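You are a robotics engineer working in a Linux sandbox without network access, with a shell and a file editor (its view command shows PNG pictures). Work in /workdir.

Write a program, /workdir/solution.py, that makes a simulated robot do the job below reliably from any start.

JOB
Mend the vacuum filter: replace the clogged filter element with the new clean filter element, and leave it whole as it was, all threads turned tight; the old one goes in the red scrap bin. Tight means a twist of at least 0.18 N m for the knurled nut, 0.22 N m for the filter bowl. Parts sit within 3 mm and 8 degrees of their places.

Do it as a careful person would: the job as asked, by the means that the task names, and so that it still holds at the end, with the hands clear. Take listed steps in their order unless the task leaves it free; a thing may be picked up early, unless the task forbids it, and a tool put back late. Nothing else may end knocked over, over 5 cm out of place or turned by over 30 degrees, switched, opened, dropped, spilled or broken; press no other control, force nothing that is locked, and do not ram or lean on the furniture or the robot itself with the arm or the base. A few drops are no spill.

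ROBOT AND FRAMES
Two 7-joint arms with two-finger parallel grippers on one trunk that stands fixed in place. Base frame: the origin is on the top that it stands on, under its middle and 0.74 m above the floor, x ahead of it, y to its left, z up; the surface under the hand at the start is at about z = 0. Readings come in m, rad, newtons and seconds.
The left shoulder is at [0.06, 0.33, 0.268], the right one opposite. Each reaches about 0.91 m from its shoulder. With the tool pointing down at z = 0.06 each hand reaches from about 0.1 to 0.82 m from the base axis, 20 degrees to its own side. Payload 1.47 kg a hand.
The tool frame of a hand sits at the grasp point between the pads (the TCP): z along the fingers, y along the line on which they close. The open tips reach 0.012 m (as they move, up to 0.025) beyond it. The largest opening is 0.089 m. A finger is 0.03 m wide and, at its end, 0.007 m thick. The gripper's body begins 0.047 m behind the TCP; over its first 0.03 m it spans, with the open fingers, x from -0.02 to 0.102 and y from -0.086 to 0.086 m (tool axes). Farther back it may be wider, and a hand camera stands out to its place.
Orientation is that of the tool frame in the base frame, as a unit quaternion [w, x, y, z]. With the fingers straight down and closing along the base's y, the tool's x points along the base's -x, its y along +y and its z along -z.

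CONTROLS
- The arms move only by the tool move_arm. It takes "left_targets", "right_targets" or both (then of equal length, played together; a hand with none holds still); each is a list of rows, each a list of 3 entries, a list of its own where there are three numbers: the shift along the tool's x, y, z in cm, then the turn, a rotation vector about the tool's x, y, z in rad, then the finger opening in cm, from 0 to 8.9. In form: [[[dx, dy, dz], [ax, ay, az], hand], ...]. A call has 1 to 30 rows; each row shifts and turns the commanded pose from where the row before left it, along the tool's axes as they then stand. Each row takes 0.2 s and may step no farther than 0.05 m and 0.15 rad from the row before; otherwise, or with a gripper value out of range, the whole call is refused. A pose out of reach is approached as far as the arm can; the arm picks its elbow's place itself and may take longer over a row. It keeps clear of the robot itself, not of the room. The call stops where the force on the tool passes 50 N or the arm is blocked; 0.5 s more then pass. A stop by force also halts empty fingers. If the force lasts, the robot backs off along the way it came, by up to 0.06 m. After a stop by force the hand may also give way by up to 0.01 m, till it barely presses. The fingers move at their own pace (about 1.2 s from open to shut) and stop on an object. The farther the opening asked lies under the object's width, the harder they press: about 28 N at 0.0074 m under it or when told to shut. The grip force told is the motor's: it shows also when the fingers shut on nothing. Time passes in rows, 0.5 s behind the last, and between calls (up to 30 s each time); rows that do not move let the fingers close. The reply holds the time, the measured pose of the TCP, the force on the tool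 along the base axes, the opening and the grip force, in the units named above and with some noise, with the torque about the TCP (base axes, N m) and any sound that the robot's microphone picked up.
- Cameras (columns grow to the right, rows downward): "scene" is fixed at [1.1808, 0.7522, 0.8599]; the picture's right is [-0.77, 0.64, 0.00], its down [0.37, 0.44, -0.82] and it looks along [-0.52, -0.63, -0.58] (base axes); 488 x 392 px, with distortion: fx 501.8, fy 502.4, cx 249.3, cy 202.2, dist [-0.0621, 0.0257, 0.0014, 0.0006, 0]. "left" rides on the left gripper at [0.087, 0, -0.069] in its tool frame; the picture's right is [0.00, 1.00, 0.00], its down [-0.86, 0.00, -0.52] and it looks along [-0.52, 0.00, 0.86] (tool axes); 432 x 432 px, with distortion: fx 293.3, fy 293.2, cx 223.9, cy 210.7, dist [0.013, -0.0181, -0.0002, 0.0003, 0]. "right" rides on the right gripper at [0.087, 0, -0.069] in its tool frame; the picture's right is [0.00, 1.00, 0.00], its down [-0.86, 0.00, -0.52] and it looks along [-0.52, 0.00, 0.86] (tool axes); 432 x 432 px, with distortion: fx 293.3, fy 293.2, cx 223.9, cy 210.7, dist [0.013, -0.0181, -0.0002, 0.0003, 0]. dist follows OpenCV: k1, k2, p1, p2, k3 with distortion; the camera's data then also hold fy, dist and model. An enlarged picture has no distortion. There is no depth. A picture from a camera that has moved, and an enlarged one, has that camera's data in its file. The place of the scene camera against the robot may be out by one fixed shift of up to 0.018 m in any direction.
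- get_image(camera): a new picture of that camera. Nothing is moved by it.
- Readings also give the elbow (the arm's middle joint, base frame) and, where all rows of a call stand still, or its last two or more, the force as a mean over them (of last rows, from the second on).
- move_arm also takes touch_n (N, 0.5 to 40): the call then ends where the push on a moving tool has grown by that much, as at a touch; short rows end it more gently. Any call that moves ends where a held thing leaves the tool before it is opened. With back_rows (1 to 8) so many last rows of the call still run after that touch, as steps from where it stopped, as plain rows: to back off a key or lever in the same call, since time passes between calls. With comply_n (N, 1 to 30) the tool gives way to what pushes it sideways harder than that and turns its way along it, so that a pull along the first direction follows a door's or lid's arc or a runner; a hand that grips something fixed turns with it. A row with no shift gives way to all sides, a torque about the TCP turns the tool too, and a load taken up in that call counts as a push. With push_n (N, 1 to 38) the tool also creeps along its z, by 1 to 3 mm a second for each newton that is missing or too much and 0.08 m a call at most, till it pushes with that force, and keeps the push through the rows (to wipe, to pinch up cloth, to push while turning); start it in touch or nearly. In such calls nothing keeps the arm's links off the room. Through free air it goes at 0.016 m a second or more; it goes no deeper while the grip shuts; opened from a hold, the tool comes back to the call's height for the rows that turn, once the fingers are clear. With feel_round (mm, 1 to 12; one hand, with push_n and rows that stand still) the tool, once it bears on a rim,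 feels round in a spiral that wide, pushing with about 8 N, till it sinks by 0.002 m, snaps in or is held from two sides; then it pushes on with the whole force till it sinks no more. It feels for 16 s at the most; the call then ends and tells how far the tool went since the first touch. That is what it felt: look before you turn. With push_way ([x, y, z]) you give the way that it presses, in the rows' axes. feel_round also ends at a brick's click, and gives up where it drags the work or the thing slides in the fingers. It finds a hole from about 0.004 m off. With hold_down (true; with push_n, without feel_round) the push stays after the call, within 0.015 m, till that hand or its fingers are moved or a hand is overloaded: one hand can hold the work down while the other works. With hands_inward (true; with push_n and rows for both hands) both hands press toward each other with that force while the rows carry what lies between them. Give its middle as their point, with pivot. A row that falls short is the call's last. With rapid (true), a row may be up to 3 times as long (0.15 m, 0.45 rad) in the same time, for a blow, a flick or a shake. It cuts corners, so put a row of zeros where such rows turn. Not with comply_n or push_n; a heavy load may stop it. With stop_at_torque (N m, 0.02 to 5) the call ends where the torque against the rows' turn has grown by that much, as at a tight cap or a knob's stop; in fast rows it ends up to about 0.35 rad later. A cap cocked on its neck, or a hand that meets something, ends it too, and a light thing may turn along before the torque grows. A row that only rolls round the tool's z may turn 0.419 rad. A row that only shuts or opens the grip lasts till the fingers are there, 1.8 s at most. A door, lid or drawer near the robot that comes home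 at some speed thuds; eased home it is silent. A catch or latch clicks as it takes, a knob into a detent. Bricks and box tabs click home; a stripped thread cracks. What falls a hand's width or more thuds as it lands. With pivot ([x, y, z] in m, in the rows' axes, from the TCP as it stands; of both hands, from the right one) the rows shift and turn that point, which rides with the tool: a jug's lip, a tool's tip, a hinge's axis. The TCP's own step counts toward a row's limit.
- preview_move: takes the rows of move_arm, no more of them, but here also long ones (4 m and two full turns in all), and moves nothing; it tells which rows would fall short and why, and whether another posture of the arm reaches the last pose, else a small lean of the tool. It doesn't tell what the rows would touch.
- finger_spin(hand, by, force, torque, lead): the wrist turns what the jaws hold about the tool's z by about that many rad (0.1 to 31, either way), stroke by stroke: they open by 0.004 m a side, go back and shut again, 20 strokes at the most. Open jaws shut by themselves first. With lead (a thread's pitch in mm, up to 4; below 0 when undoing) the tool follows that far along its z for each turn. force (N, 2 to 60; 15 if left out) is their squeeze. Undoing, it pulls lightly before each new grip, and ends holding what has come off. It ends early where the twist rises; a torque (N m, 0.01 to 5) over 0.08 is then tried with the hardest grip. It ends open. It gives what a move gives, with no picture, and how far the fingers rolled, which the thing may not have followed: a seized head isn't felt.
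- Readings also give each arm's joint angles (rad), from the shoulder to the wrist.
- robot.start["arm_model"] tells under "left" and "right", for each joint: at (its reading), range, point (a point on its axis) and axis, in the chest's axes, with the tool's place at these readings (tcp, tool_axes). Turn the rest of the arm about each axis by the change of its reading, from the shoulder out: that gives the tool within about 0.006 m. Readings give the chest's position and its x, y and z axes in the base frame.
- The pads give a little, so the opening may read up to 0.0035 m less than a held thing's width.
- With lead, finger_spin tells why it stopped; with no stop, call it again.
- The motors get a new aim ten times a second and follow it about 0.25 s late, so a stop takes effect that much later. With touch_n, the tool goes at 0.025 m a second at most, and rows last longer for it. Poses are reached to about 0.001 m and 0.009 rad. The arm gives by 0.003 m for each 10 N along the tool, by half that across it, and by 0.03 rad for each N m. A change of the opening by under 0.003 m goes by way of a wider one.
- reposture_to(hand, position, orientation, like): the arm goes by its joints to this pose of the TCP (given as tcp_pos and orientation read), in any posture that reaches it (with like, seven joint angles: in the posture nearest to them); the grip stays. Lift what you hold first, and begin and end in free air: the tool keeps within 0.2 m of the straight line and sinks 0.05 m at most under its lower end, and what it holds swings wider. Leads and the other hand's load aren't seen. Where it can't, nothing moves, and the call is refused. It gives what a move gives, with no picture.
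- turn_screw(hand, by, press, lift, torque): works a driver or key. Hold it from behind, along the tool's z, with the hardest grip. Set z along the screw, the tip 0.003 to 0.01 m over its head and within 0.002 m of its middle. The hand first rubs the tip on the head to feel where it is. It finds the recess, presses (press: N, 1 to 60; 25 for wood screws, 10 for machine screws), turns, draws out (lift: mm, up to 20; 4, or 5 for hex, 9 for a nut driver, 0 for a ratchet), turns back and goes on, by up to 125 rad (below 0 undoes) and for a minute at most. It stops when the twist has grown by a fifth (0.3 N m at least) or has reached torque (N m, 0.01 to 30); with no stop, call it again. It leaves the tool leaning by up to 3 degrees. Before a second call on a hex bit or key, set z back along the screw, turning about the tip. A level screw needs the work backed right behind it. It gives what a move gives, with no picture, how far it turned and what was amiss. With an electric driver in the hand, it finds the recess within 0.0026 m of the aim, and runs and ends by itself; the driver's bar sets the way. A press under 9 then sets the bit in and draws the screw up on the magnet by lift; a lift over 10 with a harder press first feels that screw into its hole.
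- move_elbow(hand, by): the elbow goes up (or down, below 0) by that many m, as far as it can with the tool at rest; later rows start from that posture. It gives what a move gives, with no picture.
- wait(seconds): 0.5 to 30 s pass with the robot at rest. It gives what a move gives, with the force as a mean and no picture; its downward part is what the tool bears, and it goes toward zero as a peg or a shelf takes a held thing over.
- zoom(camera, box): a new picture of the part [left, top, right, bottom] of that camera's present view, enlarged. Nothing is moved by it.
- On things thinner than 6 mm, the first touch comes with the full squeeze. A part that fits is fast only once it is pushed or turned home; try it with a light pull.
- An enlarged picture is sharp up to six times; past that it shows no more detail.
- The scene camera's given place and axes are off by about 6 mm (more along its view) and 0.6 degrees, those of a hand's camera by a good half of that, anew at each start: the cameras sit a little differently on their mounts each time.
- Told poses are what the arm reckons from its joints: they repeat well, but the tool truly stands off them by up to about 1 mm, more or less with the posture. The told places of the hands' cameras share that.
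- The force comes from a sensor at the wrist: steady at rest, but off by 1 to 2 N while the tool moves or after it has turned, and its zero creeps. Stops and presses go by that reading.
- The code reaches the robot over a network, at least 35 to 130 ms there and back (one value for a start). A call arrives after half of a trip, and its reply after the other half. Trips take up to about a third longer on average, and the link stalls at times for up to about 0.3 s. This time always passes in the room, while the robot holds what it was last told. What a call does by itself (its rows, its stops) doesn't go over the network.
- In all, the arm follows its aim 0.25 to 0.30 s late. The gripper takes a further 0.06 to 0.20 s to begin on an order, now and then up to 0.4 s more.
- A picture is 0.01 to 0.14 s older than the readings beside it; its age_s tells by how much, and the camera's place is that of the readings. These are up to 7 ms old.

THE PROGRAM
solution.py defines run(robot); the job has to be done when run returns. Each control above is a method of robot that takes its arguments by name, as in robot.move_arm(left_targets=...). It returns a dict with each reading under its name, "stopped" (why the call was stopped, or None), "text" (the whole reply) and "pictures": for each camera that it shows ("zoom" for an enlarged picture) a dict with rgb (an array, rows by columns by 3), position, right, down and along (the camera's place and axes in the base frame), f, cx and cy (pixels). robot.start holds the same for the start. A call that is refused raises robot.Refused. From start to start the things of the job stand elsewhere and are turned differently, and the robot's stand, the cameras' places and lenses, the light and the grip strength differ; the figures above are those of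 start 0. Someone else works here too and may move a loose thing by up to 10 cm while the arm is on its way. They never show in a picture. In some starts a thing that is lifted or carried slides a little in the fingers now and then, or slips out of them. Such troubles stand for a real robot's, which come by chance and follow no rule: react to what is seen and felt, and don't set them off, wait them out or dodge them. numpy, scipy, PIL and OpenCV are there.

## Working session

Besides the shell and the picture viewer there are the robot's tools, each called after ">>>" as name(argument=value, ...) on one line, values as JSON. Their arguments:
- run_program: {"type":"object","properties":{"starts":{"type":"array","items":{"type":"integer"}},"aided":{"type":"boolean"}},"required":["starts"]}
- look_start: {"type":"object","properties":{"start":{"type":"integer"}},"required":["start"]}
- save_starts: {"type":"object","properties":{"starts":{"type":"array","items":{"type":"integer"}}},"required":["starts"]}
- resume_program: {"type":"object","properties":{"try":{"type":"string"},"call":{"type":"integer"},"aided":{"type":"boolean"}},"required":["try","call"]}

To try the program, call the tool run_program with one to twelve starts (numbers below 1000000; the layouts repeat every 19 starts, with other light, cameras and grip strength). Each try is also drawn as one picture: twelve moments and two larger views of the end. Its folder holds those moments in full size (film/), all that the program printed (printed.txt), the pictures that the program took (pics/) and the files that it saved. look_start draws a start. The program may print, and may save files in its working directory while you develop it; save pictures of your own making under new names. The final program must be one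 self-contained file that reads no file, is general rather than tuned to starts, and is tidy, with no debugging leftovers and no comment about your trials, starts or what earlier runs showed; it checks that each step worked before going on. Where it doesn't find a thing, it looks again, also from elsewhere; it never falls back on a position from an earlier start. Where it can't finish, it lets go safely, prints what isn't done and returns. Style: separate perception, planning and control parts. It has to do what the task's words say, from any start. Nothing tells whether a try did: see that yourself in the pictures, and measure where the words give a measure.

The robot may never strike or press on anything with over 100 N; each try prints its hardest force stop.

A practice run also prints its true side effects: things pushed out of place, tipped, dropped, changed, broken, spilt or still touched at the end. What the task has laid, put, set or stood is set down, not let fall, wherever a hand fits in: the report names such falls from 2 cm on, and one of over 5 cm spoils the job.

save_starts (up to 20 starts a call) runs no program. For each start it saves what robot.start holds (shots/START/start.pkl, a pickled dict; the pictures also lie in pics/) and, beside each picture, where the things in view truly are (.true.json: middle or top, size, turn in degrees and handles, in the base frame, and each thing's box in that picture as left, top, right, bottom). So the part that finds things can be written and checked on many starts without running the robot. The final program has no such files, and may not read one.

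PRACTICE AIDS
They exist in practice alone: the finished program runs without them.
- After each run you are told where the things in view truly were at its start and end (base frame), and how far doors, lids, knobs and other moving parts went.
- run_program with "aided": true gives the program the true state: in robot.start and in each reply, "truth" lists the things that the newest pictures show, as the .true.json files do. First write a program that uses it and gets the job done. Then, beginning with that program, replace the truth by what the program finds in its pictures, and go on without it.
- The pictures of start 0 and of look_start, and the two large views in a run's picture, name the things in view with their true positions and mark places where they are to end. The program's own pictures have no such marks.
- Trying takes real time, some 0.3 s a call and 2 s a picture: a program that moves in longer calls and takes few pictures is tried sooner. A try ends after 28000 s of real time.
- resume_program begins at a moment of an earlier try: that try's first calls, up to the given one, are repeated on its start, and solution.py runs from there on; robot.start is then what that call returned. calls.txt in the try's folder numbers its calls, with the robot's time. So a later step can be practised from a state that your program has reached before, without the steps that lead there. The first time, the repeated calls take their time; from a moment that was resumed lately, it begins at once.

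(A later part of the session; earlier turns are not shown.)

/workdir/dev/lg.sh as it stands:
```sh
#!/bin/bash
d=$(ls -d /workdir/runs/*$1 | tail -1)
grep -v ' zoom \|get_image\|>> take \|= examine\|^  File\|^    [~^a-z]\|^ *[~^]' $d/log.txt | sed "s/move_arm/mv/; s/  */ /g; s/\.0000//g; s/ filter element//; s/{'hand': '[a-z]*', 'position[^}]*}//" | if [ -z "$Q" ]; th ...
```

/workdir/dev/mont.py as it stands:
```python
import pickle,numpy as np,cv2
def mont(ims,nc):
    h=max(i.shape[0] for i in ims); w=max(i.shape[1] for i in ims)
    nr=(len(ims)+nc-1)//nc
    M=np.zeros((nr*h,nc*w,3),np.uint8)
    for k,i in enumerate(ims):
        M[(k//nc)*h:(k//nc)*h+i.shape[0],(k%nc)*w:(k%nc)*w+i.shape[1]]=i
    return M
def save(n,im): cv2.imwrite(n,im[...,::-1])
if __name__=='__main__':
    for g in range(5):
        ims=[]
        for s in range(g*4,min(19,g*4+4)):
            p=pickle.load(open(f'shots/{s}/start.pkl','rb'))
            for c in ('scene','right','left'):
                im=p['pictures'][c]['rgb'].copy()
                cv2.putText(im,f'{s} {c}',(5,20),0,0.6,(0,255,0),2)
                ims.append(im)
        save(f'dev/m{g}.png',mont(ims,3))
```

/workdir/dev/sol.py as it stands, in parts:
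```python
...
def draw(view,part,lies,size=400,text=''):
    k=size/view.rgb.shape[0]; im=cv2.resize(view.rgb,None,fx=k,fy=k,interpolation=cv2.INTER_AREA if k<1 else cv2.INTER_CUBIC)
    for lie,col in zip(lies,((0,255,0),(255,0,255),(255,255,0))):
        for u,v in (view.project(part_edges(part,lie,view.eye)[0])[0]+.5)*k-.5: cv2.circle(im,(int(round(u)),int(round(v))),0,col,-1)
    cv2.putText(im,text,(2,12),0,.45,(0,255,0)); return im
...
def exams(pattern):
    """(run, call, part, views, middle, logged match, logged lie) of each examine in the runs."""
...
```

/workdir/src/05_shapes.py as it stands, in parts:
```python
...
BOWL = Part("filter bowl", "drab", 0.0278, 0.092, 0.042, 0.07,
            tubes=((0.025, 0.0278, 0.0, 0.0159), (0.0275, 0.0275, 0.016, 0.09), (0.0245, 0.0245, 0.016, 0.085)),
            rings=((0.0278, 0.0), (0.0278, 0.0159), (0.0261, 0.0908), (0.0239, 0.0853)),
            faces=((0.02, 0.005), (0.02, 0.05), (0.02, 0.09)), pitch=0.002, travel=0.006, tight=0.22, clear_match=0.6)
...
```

```bash
cd /workdir && dev/lg.sh 033_start219 | grep -v reposture | grep -B14 -A3 'did not get' | cut -c1-200; echo; dev/lg.sh 033_start221 | grep '##' | head -8; echo;  Q=1 W=220 dev/lg.sh 033_start222 | grep -B8 -A8 'REFUSED' | head -40;  dev/lg.sh 033_start222 | awk '/>> install .filter bowl/{f=1} f' | grep -v 'reposture\| [lr] mv [0-9]* \[\|>> install\|>> fetch' | uniq | head -50
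```

```text
 115 228.7 r mv 2 [290.1 -69.9 258.2] F [-0.1, -0.2, -0.1] Tz -0.17 gap 0.0888 0.0 
 = fit_anyhow [filter bowl] [0.6622,Lie[289.4 -70.2 49.8][-0. -0. 1.]] 20.3s
## fit filter bowl 0.66 err [-1. -0. 2.] tilt 0 true 0
>> remove [filter bowl]
>> pick_up [filter bowl,right,0]
 = reachable [[-0.0519,Pose[289.3 -70.3 132.8],2.95,0.00]] [-0.0519,Pose[289.3 -70.3 132.8],2.95,0.00] 0.0s
 123 258.2 r mv 2 [289.5 -70.6 181.5] F [0.5, 0.0, 0.0] Tz -0.04 gap 0.0747 0.0 
 = fit_near [filter bowl] [0.6392,Lie[288.6 -70.1 48.8][-0. -0. 1.]] 0.2s
 125 259.3 r mv 1 [288.7 -69.9 180.5] F [0.1, -0.2, -0.2] Tz -0.05 gap 0.0747 0.2 
 126 262.0 r mv 10 {'touch_n': 4} [288.3 -70.3 131.6] F [0.1, 0.0, 0.0] Tz 0.01 gap 0.0747 0.0 
 = fit_near [filter bowl] [0.5984,Lie[289.2 -70.1 48.4][-0. -0. 1.]] 0.2s
 128 263.7 r mv 1 [288.5 -69.7 132.2] F [0.6, 2.6, 0.3] Tz 0.02 gap 0.0551 24.6 
 = grip Lie[-0.8 -0. 83.8][ 0. 0. -1.]
 129 264.7 r mv 4 [288.1 -69.6 132.9] F [0.2, 5.5, 0.2] Tz 0.01 gap 0.0551 24.8 {'stopped': '2 (right hand): the force on the tool passed its limit at 55 N (the readings 
!! pick_up Trouble('the right arm did not get where it was sent')
 130 266.0 r mv 5 [286.5 -69.2 139.9] F [-0.3, 1.0, -0.2] Tz -0.02 gap 0.0548 25.3 {'stopped': '4 (right hand): the force on the tool passed its limit at 53 N (the readin
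 131 267.7 r mv 5 [287. -69. 219.5] F [-0.1, -0.1, -0.5] Tz 0.0 gap 0.0548 24.0 {'stops so far': '2, the hardest at 55 N'}
 T filter bowl [0.291, -0.07, 0.172] tilt 0 yaw 67.0 [0.126, 0.218]

## suspects clean element ([0.351, -0.197, 0.028], 0) [1, 460, 305, 342]
## fit clean element 0.88 err [1. 0. 0.] tilt 0 true 0
## suspects filter bowl ([0.373, 0.013, 0.129], 38) [304, 24, 331, 46]
## fit filter bowl 0.14 err [-332. -14. -83.] tilt 180 true 38
## fit filter bowl 0.28 err [ 15. 34. -73.] tilt 23 true 38
## fit filter bowl 0.16 err [-332. -18. -83.] tilt 180 true 38
## fit filter bowl 0.20 err [ -2. -9. -101.] tilt 90 true 38
## suspects filter bowl ([0.373, 0.013, 0.129], 38) [297, 349, 343, 62]

 = grip Lie[-9.9 0. 23.7][ 0.9 0. -0.44]
>> set_down [Pose[449.5 -98.1 21.1],-0.83,1.05,0.0442]
 392 644.3 l mv 22 {'touch_n': 3} [450.1 -98. 25.1] F [-0.3, 0.0, 0.9] Tz 0.03 gap 0.0256 26.7 q [ 1.1 0.9 -0.3 2.3 -0.1 -1.1 0.3] el -0.06 {'stopped': '22 (left hand): touch'}
 T knurled nut [0.461, -0.11, 0.014] tilt 4 yaw -103.0 [0.005, 0.023]
 393 646.3 l mv 1 [450.1 -98.1 25.1] F [0.0, -0.2, 0.3] Tz 0.04 gap 0.0436 0.1 q [ 1.1 0.9 -0.3 2.3 -0.1 -1.1 0.3] el -0.06 
 T knurled nut [0.46, -0.109, 0.008] tilt 0 yaw -102.0 [0.0, 0.016]
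 394 647.5 l mv 3 [448.9 -97.4 123.3] F [0.4, -0.3, 0.2] Tz 0.0 gap 0.0436 0.0 q [ 1.2 0.5 -0.4 2.5 -0.1 -0.9 0.2] el -0.04 
 396 648.7 l mv 3 [449.2 -97.7 220.3] F [0.7, -0.2, 0.3] Tz -0.04 gap 0.0436 0.1 q [ 1.2 0.2 -0.4 2.5 -0.1 -0.6 0.2] el -0.02 
 397 reposture_to REFUSED it found no way there; nothing moved
!! set_down Refused('it found no way there; nothing moved')
 399 649.8 l mv 2 [449. -98.3 269.9] F [0.2, -0.4, -0.1] Tz 0.02 gap 0.0436 0.1 q [ 1.3 0. -0.4 2.5 -0. -0.4 0. ] el -0.0 
 400 652.7 l reposture_t 0  [ 450.1 -100.8 310. ] F [0.3, -0.7, -0.2] Tz 0.01 gap 0.0436 0.0 q [ 0.9 0.4 -0. 1.3 0. 1.4 -0. ] el -0.0 
>> install [knurled nut]
>> fetch [knurled nut,left,0]
>> pick_up [knurled nut,left,0]
 = reachable [[0.0249,Pose[ 461.1 -109.9 26.5],1.57,0.00]] [0.0249,Pose[ 461.1 -109.9 26.5],1.57,0.00] 0.0s
 403 655.8 l mv 3 [ 455.8 -105.1 217.7] F [0.6, -0.4, 0.3] Tz 0.02 gap 0.0436 0.1 q [ 0.8 0.4 -0. 1.5 0. 1.2 -0. ] el -0.0 
>> pick_up [filter bowl,left,0]
 = reachable [[-0.0186,Pose[518. 85.4 46.8],-3.12,0.00]] [-0.0186,Pose[518. 85.4 46.8],-3.12,0.00] 0.1s
 = fit_near [filter bowl] [0.6887,Lie[477.5 84.3 27.8][1. 0.02 0. ]] 0.2s
 653 1055.3 l mv 16 {'touch_n': 4} [518.5 85.7 46.8] F [-0.4, 0.2, -0.1] Tz -0.01 gap 0.074 0.1 
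 = fit_near [filter bowl] [0.5700,Lie[477.8 84.4 27.8][1. 0.02 0. ]] 0.2s
 = grip Lie[40.8 -0. 19.4][-1. -0. -0.]
!! INJECT filter bowl 0 8
 T filter bowl [0.522, 0.087, 0.027] tilt 90 yaw -88.0 [-0.011, 0.066]
!! pick_up Lost('the filter bowl slipped out of the fingers')
>> locate [filter bowl]
 = suspects [[.,.,.]] [[0.5025 0.0852 0.05 ],[ 0.5798 -0.0395 0.098 ],[0.5465 0.0892 0.03 ],[0.5225 0.1092 0.01 ]] 0.4s
## suspects filter bowl ([0.522, 0.087, 0.027], 90) [19, 139, 24, 22]
>> examine [filter bowl,[0.5025 0.0852 0.05 ]]
 = fit_anyhow [filter bowl] [0.5339,Lie[475.6 85.9 27.8][ 1. 0.03 -0. ]] 11.3s
## fit filter bowl 0.53 err [-0. 0. 1.] tilt 90 true 90
>> examine [filter bowl,[ 0.5798 -0.0395 0.098 ]]
 = fit_anyhow [filter bowl] [0.2444,Lie[565.3 -30.6 -0. ][ 0. -0. 1.]] 13.7s
## fit filter bowl 0.24 err [ 43. -118. 19.] tilt 0 true 90
>> examine [filter bowl,[0.5465 0.0892 0.03 ]]
 = fit_anyhow [filter bowl] [0.5014,Lie[475.5 86.3 27.8][1. 0.03 0. ]] 6.6s
## fit filter bowl 0.50 err [-1. 1. 1.] tilt 90 true 90
>> examine [filter bowl,[0.5225 0.1092 0.01 ]]
 = fit_anyhow [filter bowl] [0.5780,Lie[475.3 86.1 27.8][1. 0.03 0. ]] 4.5s
## fit filter bowl 0.58 err [-1. 0. 1.] tilt 90 true 90
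>> pick_up [filter bowl,left,0]
 = reachable [[-0.0177,Pose[516.3 87.3 46.8],-3.11,0.00]] [-0.0177,Pose[516.3 87.3 46.8],-3.11,0.00] 0.0s
 = fit_near [filter bowl] [0.6008,Lie[475.6 85.7 27.8][1. 0.03 0. ]] 0.1s
 694 1148.7 l mv 16 {'touch_n': 4} [517.1 86.9 46.5] F [0.4, -0.1, 0.3] Tz -0.01 gap 0.0748 0.2 
 = fit_near [filter bowl] [0.5574,Lie[475.6 85.8 27.8][1. 0.03 0. ]] 0.2s
 T filter bowl [0.522, 0.087, 0.028] tilt 90 yaw -88.0 [-0.011, 0.066]
 = grip Lie[41.4 0. 18.8][-1. 0. -0.]
 T filter bowl [0.521, 0.087, 0.128] tilt 90 yaw -88.0 [0.089, 0.166]
>> put_aside [left]
 T filter bowl [0.521, 0.087, 0.127] tilt 90 yaw -88.0 [0.089, 0.166]
 = reachable [[0.1504,Pose[445.3 79.7 46.6],-2.97,0.00]] [0.1504,Pose[445.3 79.7 46.6],-2.97,0.00] 0.0s
 T filter bowl [0.45, 0.08, 0.128] tilt 90 yaw -80.0 [0.089, 0.167]
 = fit_held [filter bowl] [0.6145,Lie[404.9 73.1 127.8][ 0.99 0.17 -0. ]] 0.3s
 = grip Lie[40.8 0. 18.9][-1. 0. -0.]
>> set_down [Pose[445.3 79.7 46.6],-2.97,0.00,0.0746]
 701 1160.0 l mv 21 {'touch_n': 3} [445.2 79.4 46.8] F [0.0, -0.4, 0.0] Tz -0.02 gap 0.0548 23.7 {'stopped': '21 (left hand): touch'}
 T filter bowl [0.45, 0.08, 0.028] tilt 90 yaw -80.0 [-0.011, 0.066]
 T filter bowl [0.45, 0.08, 0.027] tilt 90 yaw -80.0 [-0.011, 0.066]
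>> look_again [filter bowl,[0.4503 0.0802 0.0278]]
>> locate [filter bowl,[[0.4503 0.0802 0.0278]]]
>> examine [filter bowl,[0.4503 0.0802 0.0278]]
 = fit_anyhow [filter bowl] [0.5608,Lie[404.6 72.3 27.8][0.99 0.17 0. ]] 6.2s
## fit filter bowl 0.56 err [-0. 0. 1.] tilt 90 true 90
>> pick_up [filter bowl,left,0]
 = reachable [[-0.0003,Pose[462.5 82.4 42.7],0.17,-0.45]] [-0.0003,Pose[462.5 82.4 42.7],0.17,-0.45] 0.0s
 = fit_near [filter bowl] [0.6238,Lie[403.4 72.4 27.8][0.99 0.17 0. ]] 0.2s
```

```bash
cd /workdir/dev; python3 - <<'E'
from sol import *
E=[e for e in exams('033_start221') if e[2] is BOWL][:1]+[e for e in exams('033_start222') if e[2] is BOWL][-1:]
ims=[draw(v,e[2],[e[6]],330,f'{e[1]} {e[5]}') for e in E for v in e[3]]
save('m.png',mont(ims,6))
E
```

```text
(no output)
```

View /workdir/dev/m.png

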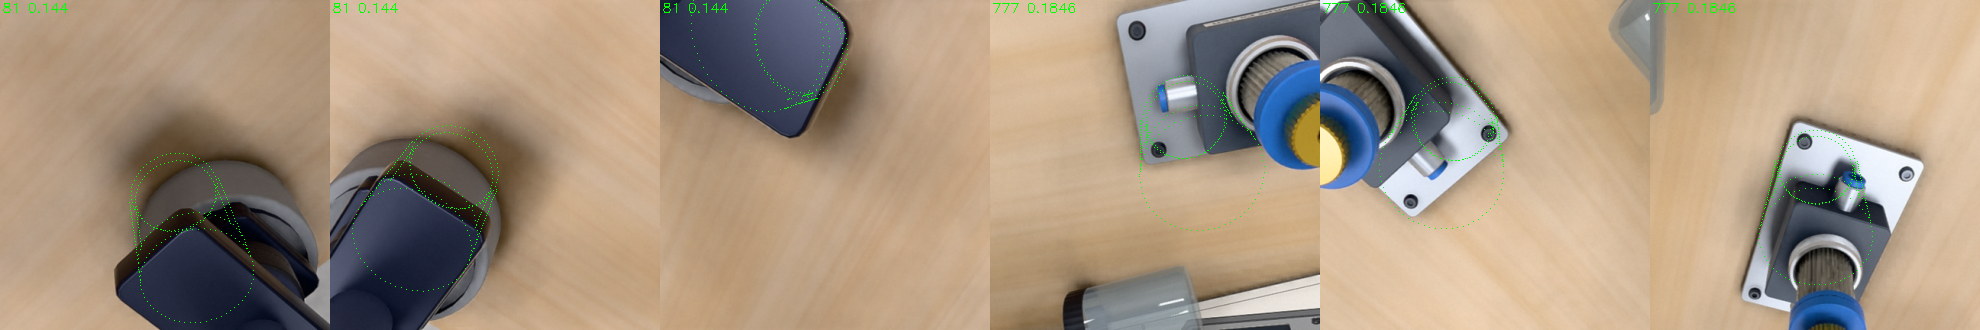

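```bash
cd /workdir && dev/lg.sh 033_start222 | awk '/^ 71[5-9]/{f=1} f' | grep -v 'reposture\| [lr] mv [0-9]* \[\|>> install\|>> fetch\|fit_anyhow\|= suspects' | uniq | head -42;  dev/lg.sh 033_start219 | awk '/INJECT/{f=1} f' | grep -v 'reposture\| [lr] mv [0-9]* \[\|>> install\|>> fetch\|= suspects' | head -26; dev/lg.sh 033_start221 | grep 'examine' | head -6
```

```text
 717 1186.8 l mv 17 {'touch_n': 4} [461.1 82.2 42.1] F [-0.3, 0.2, 0.0] Tz 0.02 gap 0.0748 0.1 
 = fit_near [filter bowl] [0.7211,Lie[403.8 72.8 27.8][ 0.99 0.16 -0. ]] 0.2s
 T filter bowl [0.45, 0.08, 0.028] tilt 90 yaw -80.0 [-0.011, 0.066]
 = grip Lie[-46.8 0. 38.8][ 0.9 -0. -0.44]
 T filter bowl [0.449, 0.08, 0.128] tilt 90 yaw -80.0 [0.089, 0.166]
>> put_aside [left]
 T filter bowl [0.449, 0.08, 0.127] tilt 90 yaw -80.0 [0.088, 0.166]
 = reachable [[0.1645,Pose[401.2 -79.1 60. ],-0.88,1.05]] [0.1645,Pose[401.2 -79.1 60. ],-0.88,1.05] 0.0s
 T filter bowl [0.41, -0.09, 0.147] tilt 4 yaw -107.0 [0.098, 0.196]
 723 1196.9 l move_elbow 0 {'hand': 'left', 'by': 0.2} [401.9 -79.3 160.9] F [-0.3, 1.1, -0.7] Tz -0.09 gap 0.0548 23.9 
 T filter bowl [0.411, -0.091, 0.148] tilt 4 yaw -106.0 [0.099, 0.196]
 = fit_held [filter bowl] [0.7482,Lie[408.6 -87.7 101.6][ 0.05 -0.06 1. ]] 0.3s
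 = grip Lie[-46. 0. 39.][ 0.9 0. -0.44]
>> set_down [Pose[401.2 -79.1 60. ],-0.88,1.05,0.0746]
 725 1202.3 l mv 21 {'touch_n': 3} [402.4 -80.3 61.1] F [0.2, -0.1, 0.2] Tz 0.01 gap 0.0548 23.5 {'stopped': '21 (left hand): touch'}
 T filter bowl [0.412, -0.092, 0.048] tilt 4 yaw -106.0 [-0.001, 0.096]
 T filter bowl [0.409, -0.088, 0.046] tilt 0 yaw -106.0 [0.0, 0.092]
>> look_again [filter bowl,[ 0.4115 -0.0912 0.046 ]]
>> locate [filter bowl,[[ 0.4115 -0.0912 0.046 ]]]
>> examine [filter bowl,[ 0.4115 -0.0912 0.046 ]]
## fit filter bowl 0.68 err [0. 0. 0.] tilt 0 true 0
>> pick_up [filter bowl,left,0]
 = reachable [[0.0250,Pose[409.3 -88. 83. ],1.53,0.00]] [0.0250,Pose[409.3 -88. 83. ],1.53,0.00] 0.0s
 = fit_near [filter bowl] [0.7159,Lie[408.9 -87.7 0. ][-0. 0. 1.]] 0.2s
 745 1229.7 l mv 9 {'touch_n': 4} [409.2 -87.7 83. ] F [0.3, 0.0, 0.0] Tz 0.0 gap 0.0748 0.0 
 = fit_near [filter bowl] [0.6639,Lie[408.9 -87.9 0. ][-0. 0. 1.]] 0.2s
 = grip Lie[-0.1 -0. 83.3][-0. 0. -1.]
 T filter bowl [0.41, -0.088, 0.059] tilt 20 yaw -103.0 [0.004, 0.113]
>> put_on []
 T filter bowl [0.425, -0.089, 0.052] tilt 4 yaw -104.0 [0.004, 0.1]
 = reachable [[0.0250,Pose[579.8 -39.5 131.3],1.78,0.00]] [0.0250,Pose[579.8 -39.5 131.3],1.78,0.00] 0.1s
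 T filter bowl [0.478, -0.192, 0.028] tilt 90 yaw 96.0 [-0.008, 0.064]
!! put_on Lost('the filter bowl slipped out of the fingers')
>> locate [filter bowl]
 T filter bowl [0.478, -0.191, 0.028] tilt 90 yaw 96.0 [-0.007, 0.064]
## suspects filter bowl ([0.478, -0.191, 0.028], 90) [24, 15, 133, 127]
>> examine [filter bowl,[ 0.4539 -0.1883 0.03 ]]
## fit filter bowl 0.51 err [ 0. 1. -0.] tilt 90 true 90
>> examine [filter bowl,[ 0.4819 -0.1763 0.03 ]]
## fit filter bowl 0.47 err [ 0. 1. -0.] tilt 90 true 90
>> examine [filter bowl,[ 0.3499 -0.2283 0.05 ]]
## fit filter bowl 0.26 err [-120. -61. 18.] tilt 0 true 90
!! INJECT filter bowl 0 8
 T filter bowl [0.29, -0.07, 0.094] tilt 0 yaw 69.0 [0.048, 0.14]
!! take_off Lost('the filter bowl slipped out of the fingers')
>> locate [filter bowl]
## suspects filter bowl ([0.29, -0.07, 0.094], 0) [0, 230, 260, 164]
>> examine [filter bowl,[ 0.2891 -0.0702 0.098 ]]
 = fit_anyhow [filter bowl] [0.4643,Lie[289.2 -70. 136.1][ 0.01 -0.02 -1. ]] 16.8s
## fit filter bowl 0.46 err [-1. -1. -4.] tilt 179 true 0
>> examine [filter bowl,[ 0.0651 -0.0182 0.05 ]]
 = fit_anyhow [filter bowl] [0.2048,Lie[ 47. -0.8 107.2][-0.08 -0.2 -0.98]] 13.6s
## fit filter bowl 0.20 err [-247. 60. -32.] tilt 167 true 0
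>> examine [filter bowl,[ 0.0371 -0.0062 0.01 ]]
 = fit_anyhow [filter bowl] [0.2069,Lie[11.4 46.7 27.8][-0.16 -0.99 -0. ]] 7.5s
## fit filter bowl 0.21 err [-286. 71. -66.] tilt 90 true 0
>> examine [filter bowl,[ 0.3691 -0.2142 0.05 ]]
 = fit_anyhow [filter bowl] [0.2274,Lie[ 399.5 -218.6 -0. ][0. 0. 1.]] 11.9s
## fit filter bowl 0.23 err [ 110. -149. -48.] tilt 0 true 0
>> remove [filter bowl]
>> pick_up [filter bowl,right,0]
 = reachable [[-0.0994,Pose[284.4 -67.7 125.8],2.65,-0.45]] [-0.0994,Pose[284.4 -67.7 125.8],2.65,-0.45] 0.0s
 = fit_near [filter bowl] [0.3564,Lie[287.4 -68.9 132.4][ 0.01 -0.02 -1. ]] 0.2s
!! pick_up Lost('the filter bowl is not where it was')
>> locate [filter bowl]
## suspects filter bowl ([0.29, -0.07, 0.094], 0) [0, 232, 263, 256]
>> examine [filter bowl,[ 0.2891 -0.0702 0.098 ]]
 = fit_anyhow [filter bowl] [0.6622,Lie[289.4 -70.2 49.8][-0. -0. 1.]] 20.3s
>> examine [clean element,[ 0.3508 -0.198 0.05 ]]
>> examine [filter bowl,[ 0.0696 -0.017 0.03 ]]
>> examine [filter bowl,[0.3908 0.03 0.098 ]]
>> examine [filter bowl,[ 0.0416 -0.005 0.01 ]]
>> examine [filter bowl,[ 0.3456 -0.025 0.05 ]]
>> examine [filter bowl,[ 0.0776 -0.021 0.05 ]]
```

```bash
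cd /workdir/dev; python3 - <<'E'
from sol import *
E=[e for e in exams('033_start221') if e[2] is BOWL][1:2]+[e for e in exams('033_start222') if e[2] is BOWL and e[5]>0.4][-1:]
ims=[draw(v,e[2],[e[6]],330,f'{e[1]} {e[5]}') for e in E for v in e[3]]
save('m.png',mont(ims,6))
E
```

```text
(no output)
```

View /workdir/dev/m.png

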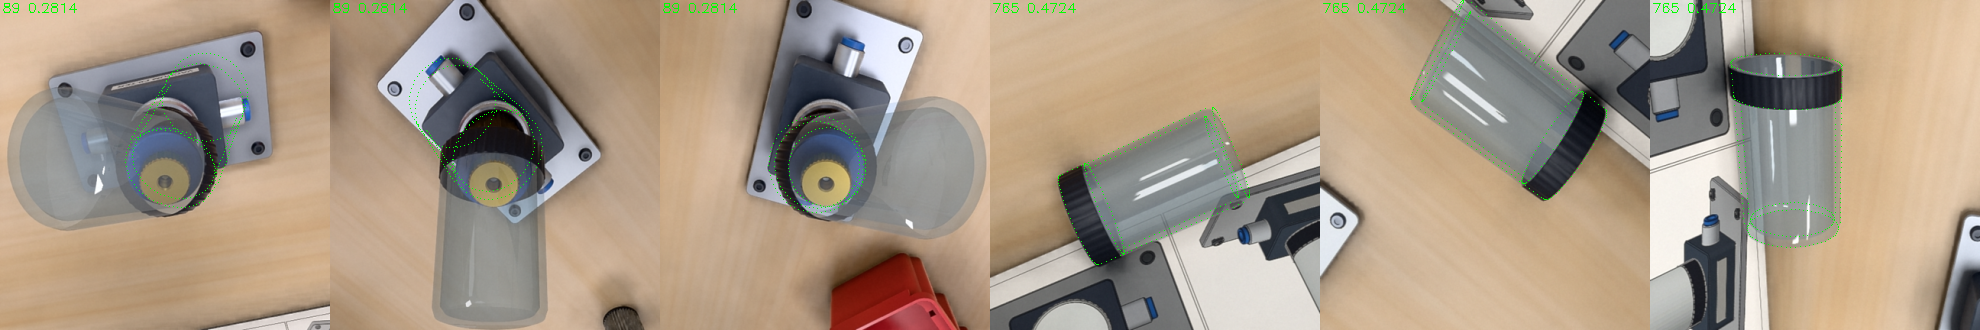

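```bash
cd /workdir && dev/lg.sh 033_start222 | awk '/^ 78[0-9]/{f=1} f' | grep -v 'reposture\| [lr] mv [0-9]* \[\|>> install\|>> fetch\|fit_anyhow\|= suspects' | uniq | head -32
```

```text
## fit filter bowl 0.18 err [ 57. 130. 18.] tilt 180 true 90
>> pick_up [filter bowl,left,0]
 = reachable [[-0.0856,Pose[ 483.1 -189.6 46.8],0.11,0.00]] [-0.0856,Pose[ 483.1 -189.6 46.8],0.11,0.00] 0.0s
 = fit_near [filter bowl] [0.5201,Lie[ 431. -196. 27.8][0.99 0.11 0. ]] 0.2s
 789 1343.7 l mv 16 {'touch_n': 4} [ 482.6 -190.1 65.3] F [0.3, 0.4, 0.4] Tz -0.01 gap 0.0748 0.1 {'stopped': '14 (left hand): touch'}
 T leaflet [0.538, -0.304, 0.133] tilt 0 yaw -174.0 [0.0, 0.265]
 = fit_near [filter bowl] [0.5993,Lie[ 431.2 -196.1 27.8][0.99 0.11 0. ]] 0.1s
!! pick_up Trouble('the fingers do not get round the filter bowl')
>> pick_up [filter bowl,left,0]
 = reachable [[-0.0884,Pose[ 481.9 -190.3 46.8],0.11,0.00]] [-0.0941,Pose[ 471.9 -191.5 46.8],-3.03,0.00] 0.1s
 = reachable [[-0.0941,Pose[ 471.9 -191.5 46.8],-3.03,0.00]] [-0.0941,Pose[ 471.9 -191.5 46.8],-3.03,0.00] 0.1s
 = fit_near [filter bowl] [0.5562,Lie[ 432.6 -195.8 27.8][ 0.99 0.11 -0. ]] 0.2s
 801 1357.9 l mv 16 {'touch_n': 4} [ 473.4 -191.3 64.6] F [0.3, 0.5, 0.6] Tz 0.0 gap 0.0748 0.0 {'stopped': '15 (left hand): touch'}
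 T leaflet [0.539, -0.304, 0.133] tilt 0 yaw -174.0 [0.0, 0.265]
 = fit_near [filter bowl] [0.5736,Lie[ 432.6 -195.8 27.8][ 0.99 0.12 -0. ]] 0.2s
!! pick_up Trouble('the fingers do not get round the filter bowl')
>> pick_up [filter bowl,left,0]
 = reachable [[-0.0869,Pose[ 483.2 -189.9 46.8],0.11,0.00]] [-0.1323,Pose[ 461.8 -192.4 45. ],0.11,0.25] 0.1s
 = reachable [[-0.1323,Pose[ 461.8 -192.4 45. ],0.11,0.25]] [-0.1323,Pose[ 461.8 -192.4 45. ],0.11,0.25] 0.1s
 = fit_near [filter bowl] [0.4855,Lie[ 431.5 -195.6 27.8][0.99 0.11 0. ]] 0.2s
 817 1385.7 l mv 17 {'touch_n': 4} [ 461.5 -192.9 63.2] F [0.0, 0.5, 1.0] Tz 0.01 gap 0.0748 0.1 {'stopped': '16 (left hand): touch'}
 T leaflet [0.539, -0.305, 0.133] tilt 0 yaw -174.0 [0.0, 0.265]
 = fit_near [filter bowl] [0.5461,Lie[ 432.3 -196.1 27.8][0.99 0.12 0. ]] 0.2s
!! pick_up Trouble('the fingers do not get round the filter bowl')
>> pick_up [filter bowl,left,0]
 = reachable [[-0.0881,Pose[ 482.9 -190.3 46.8],0.11,0.00]] [-0.1515,Pose[ 472.2 -191.5 42.7],-3.03,-0.45] 0.2s
 = reachable [[-0.1515,Pose[ 472.2 -191.5 42.7],-3.03,-0.45]] [-0.1515,Pose[ 472.2 -191.5 42.7],-3.03,-0.45] 0.3s
 = fit_near [filter bowl] [0.5987,Lie[ 433.1 -195.8 27.8][ 0.99 0.11 -0. ]] 0.2s
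 835 1416.0 l mv 17 {'touch_n': 4} [ 473.1 -191.8 62.3] F [0.2, 0.5, 0.7] Tz -0.01 gap 0.0748 0.1 {'stopped': '15 (left hand): touch'}
 T leaflet [0.539, -0.306, 0.133] tilt 0 yaw -174.0 [0.0, 0.265]
 = fit_near [filter bowl] [0.5283,Lie[ 433.1 -195.7 27.8][ 0.99 0.12 -0. ]] 0.2s
!! pick_up Trouble('the fingers do not get round the filter bowl')
```

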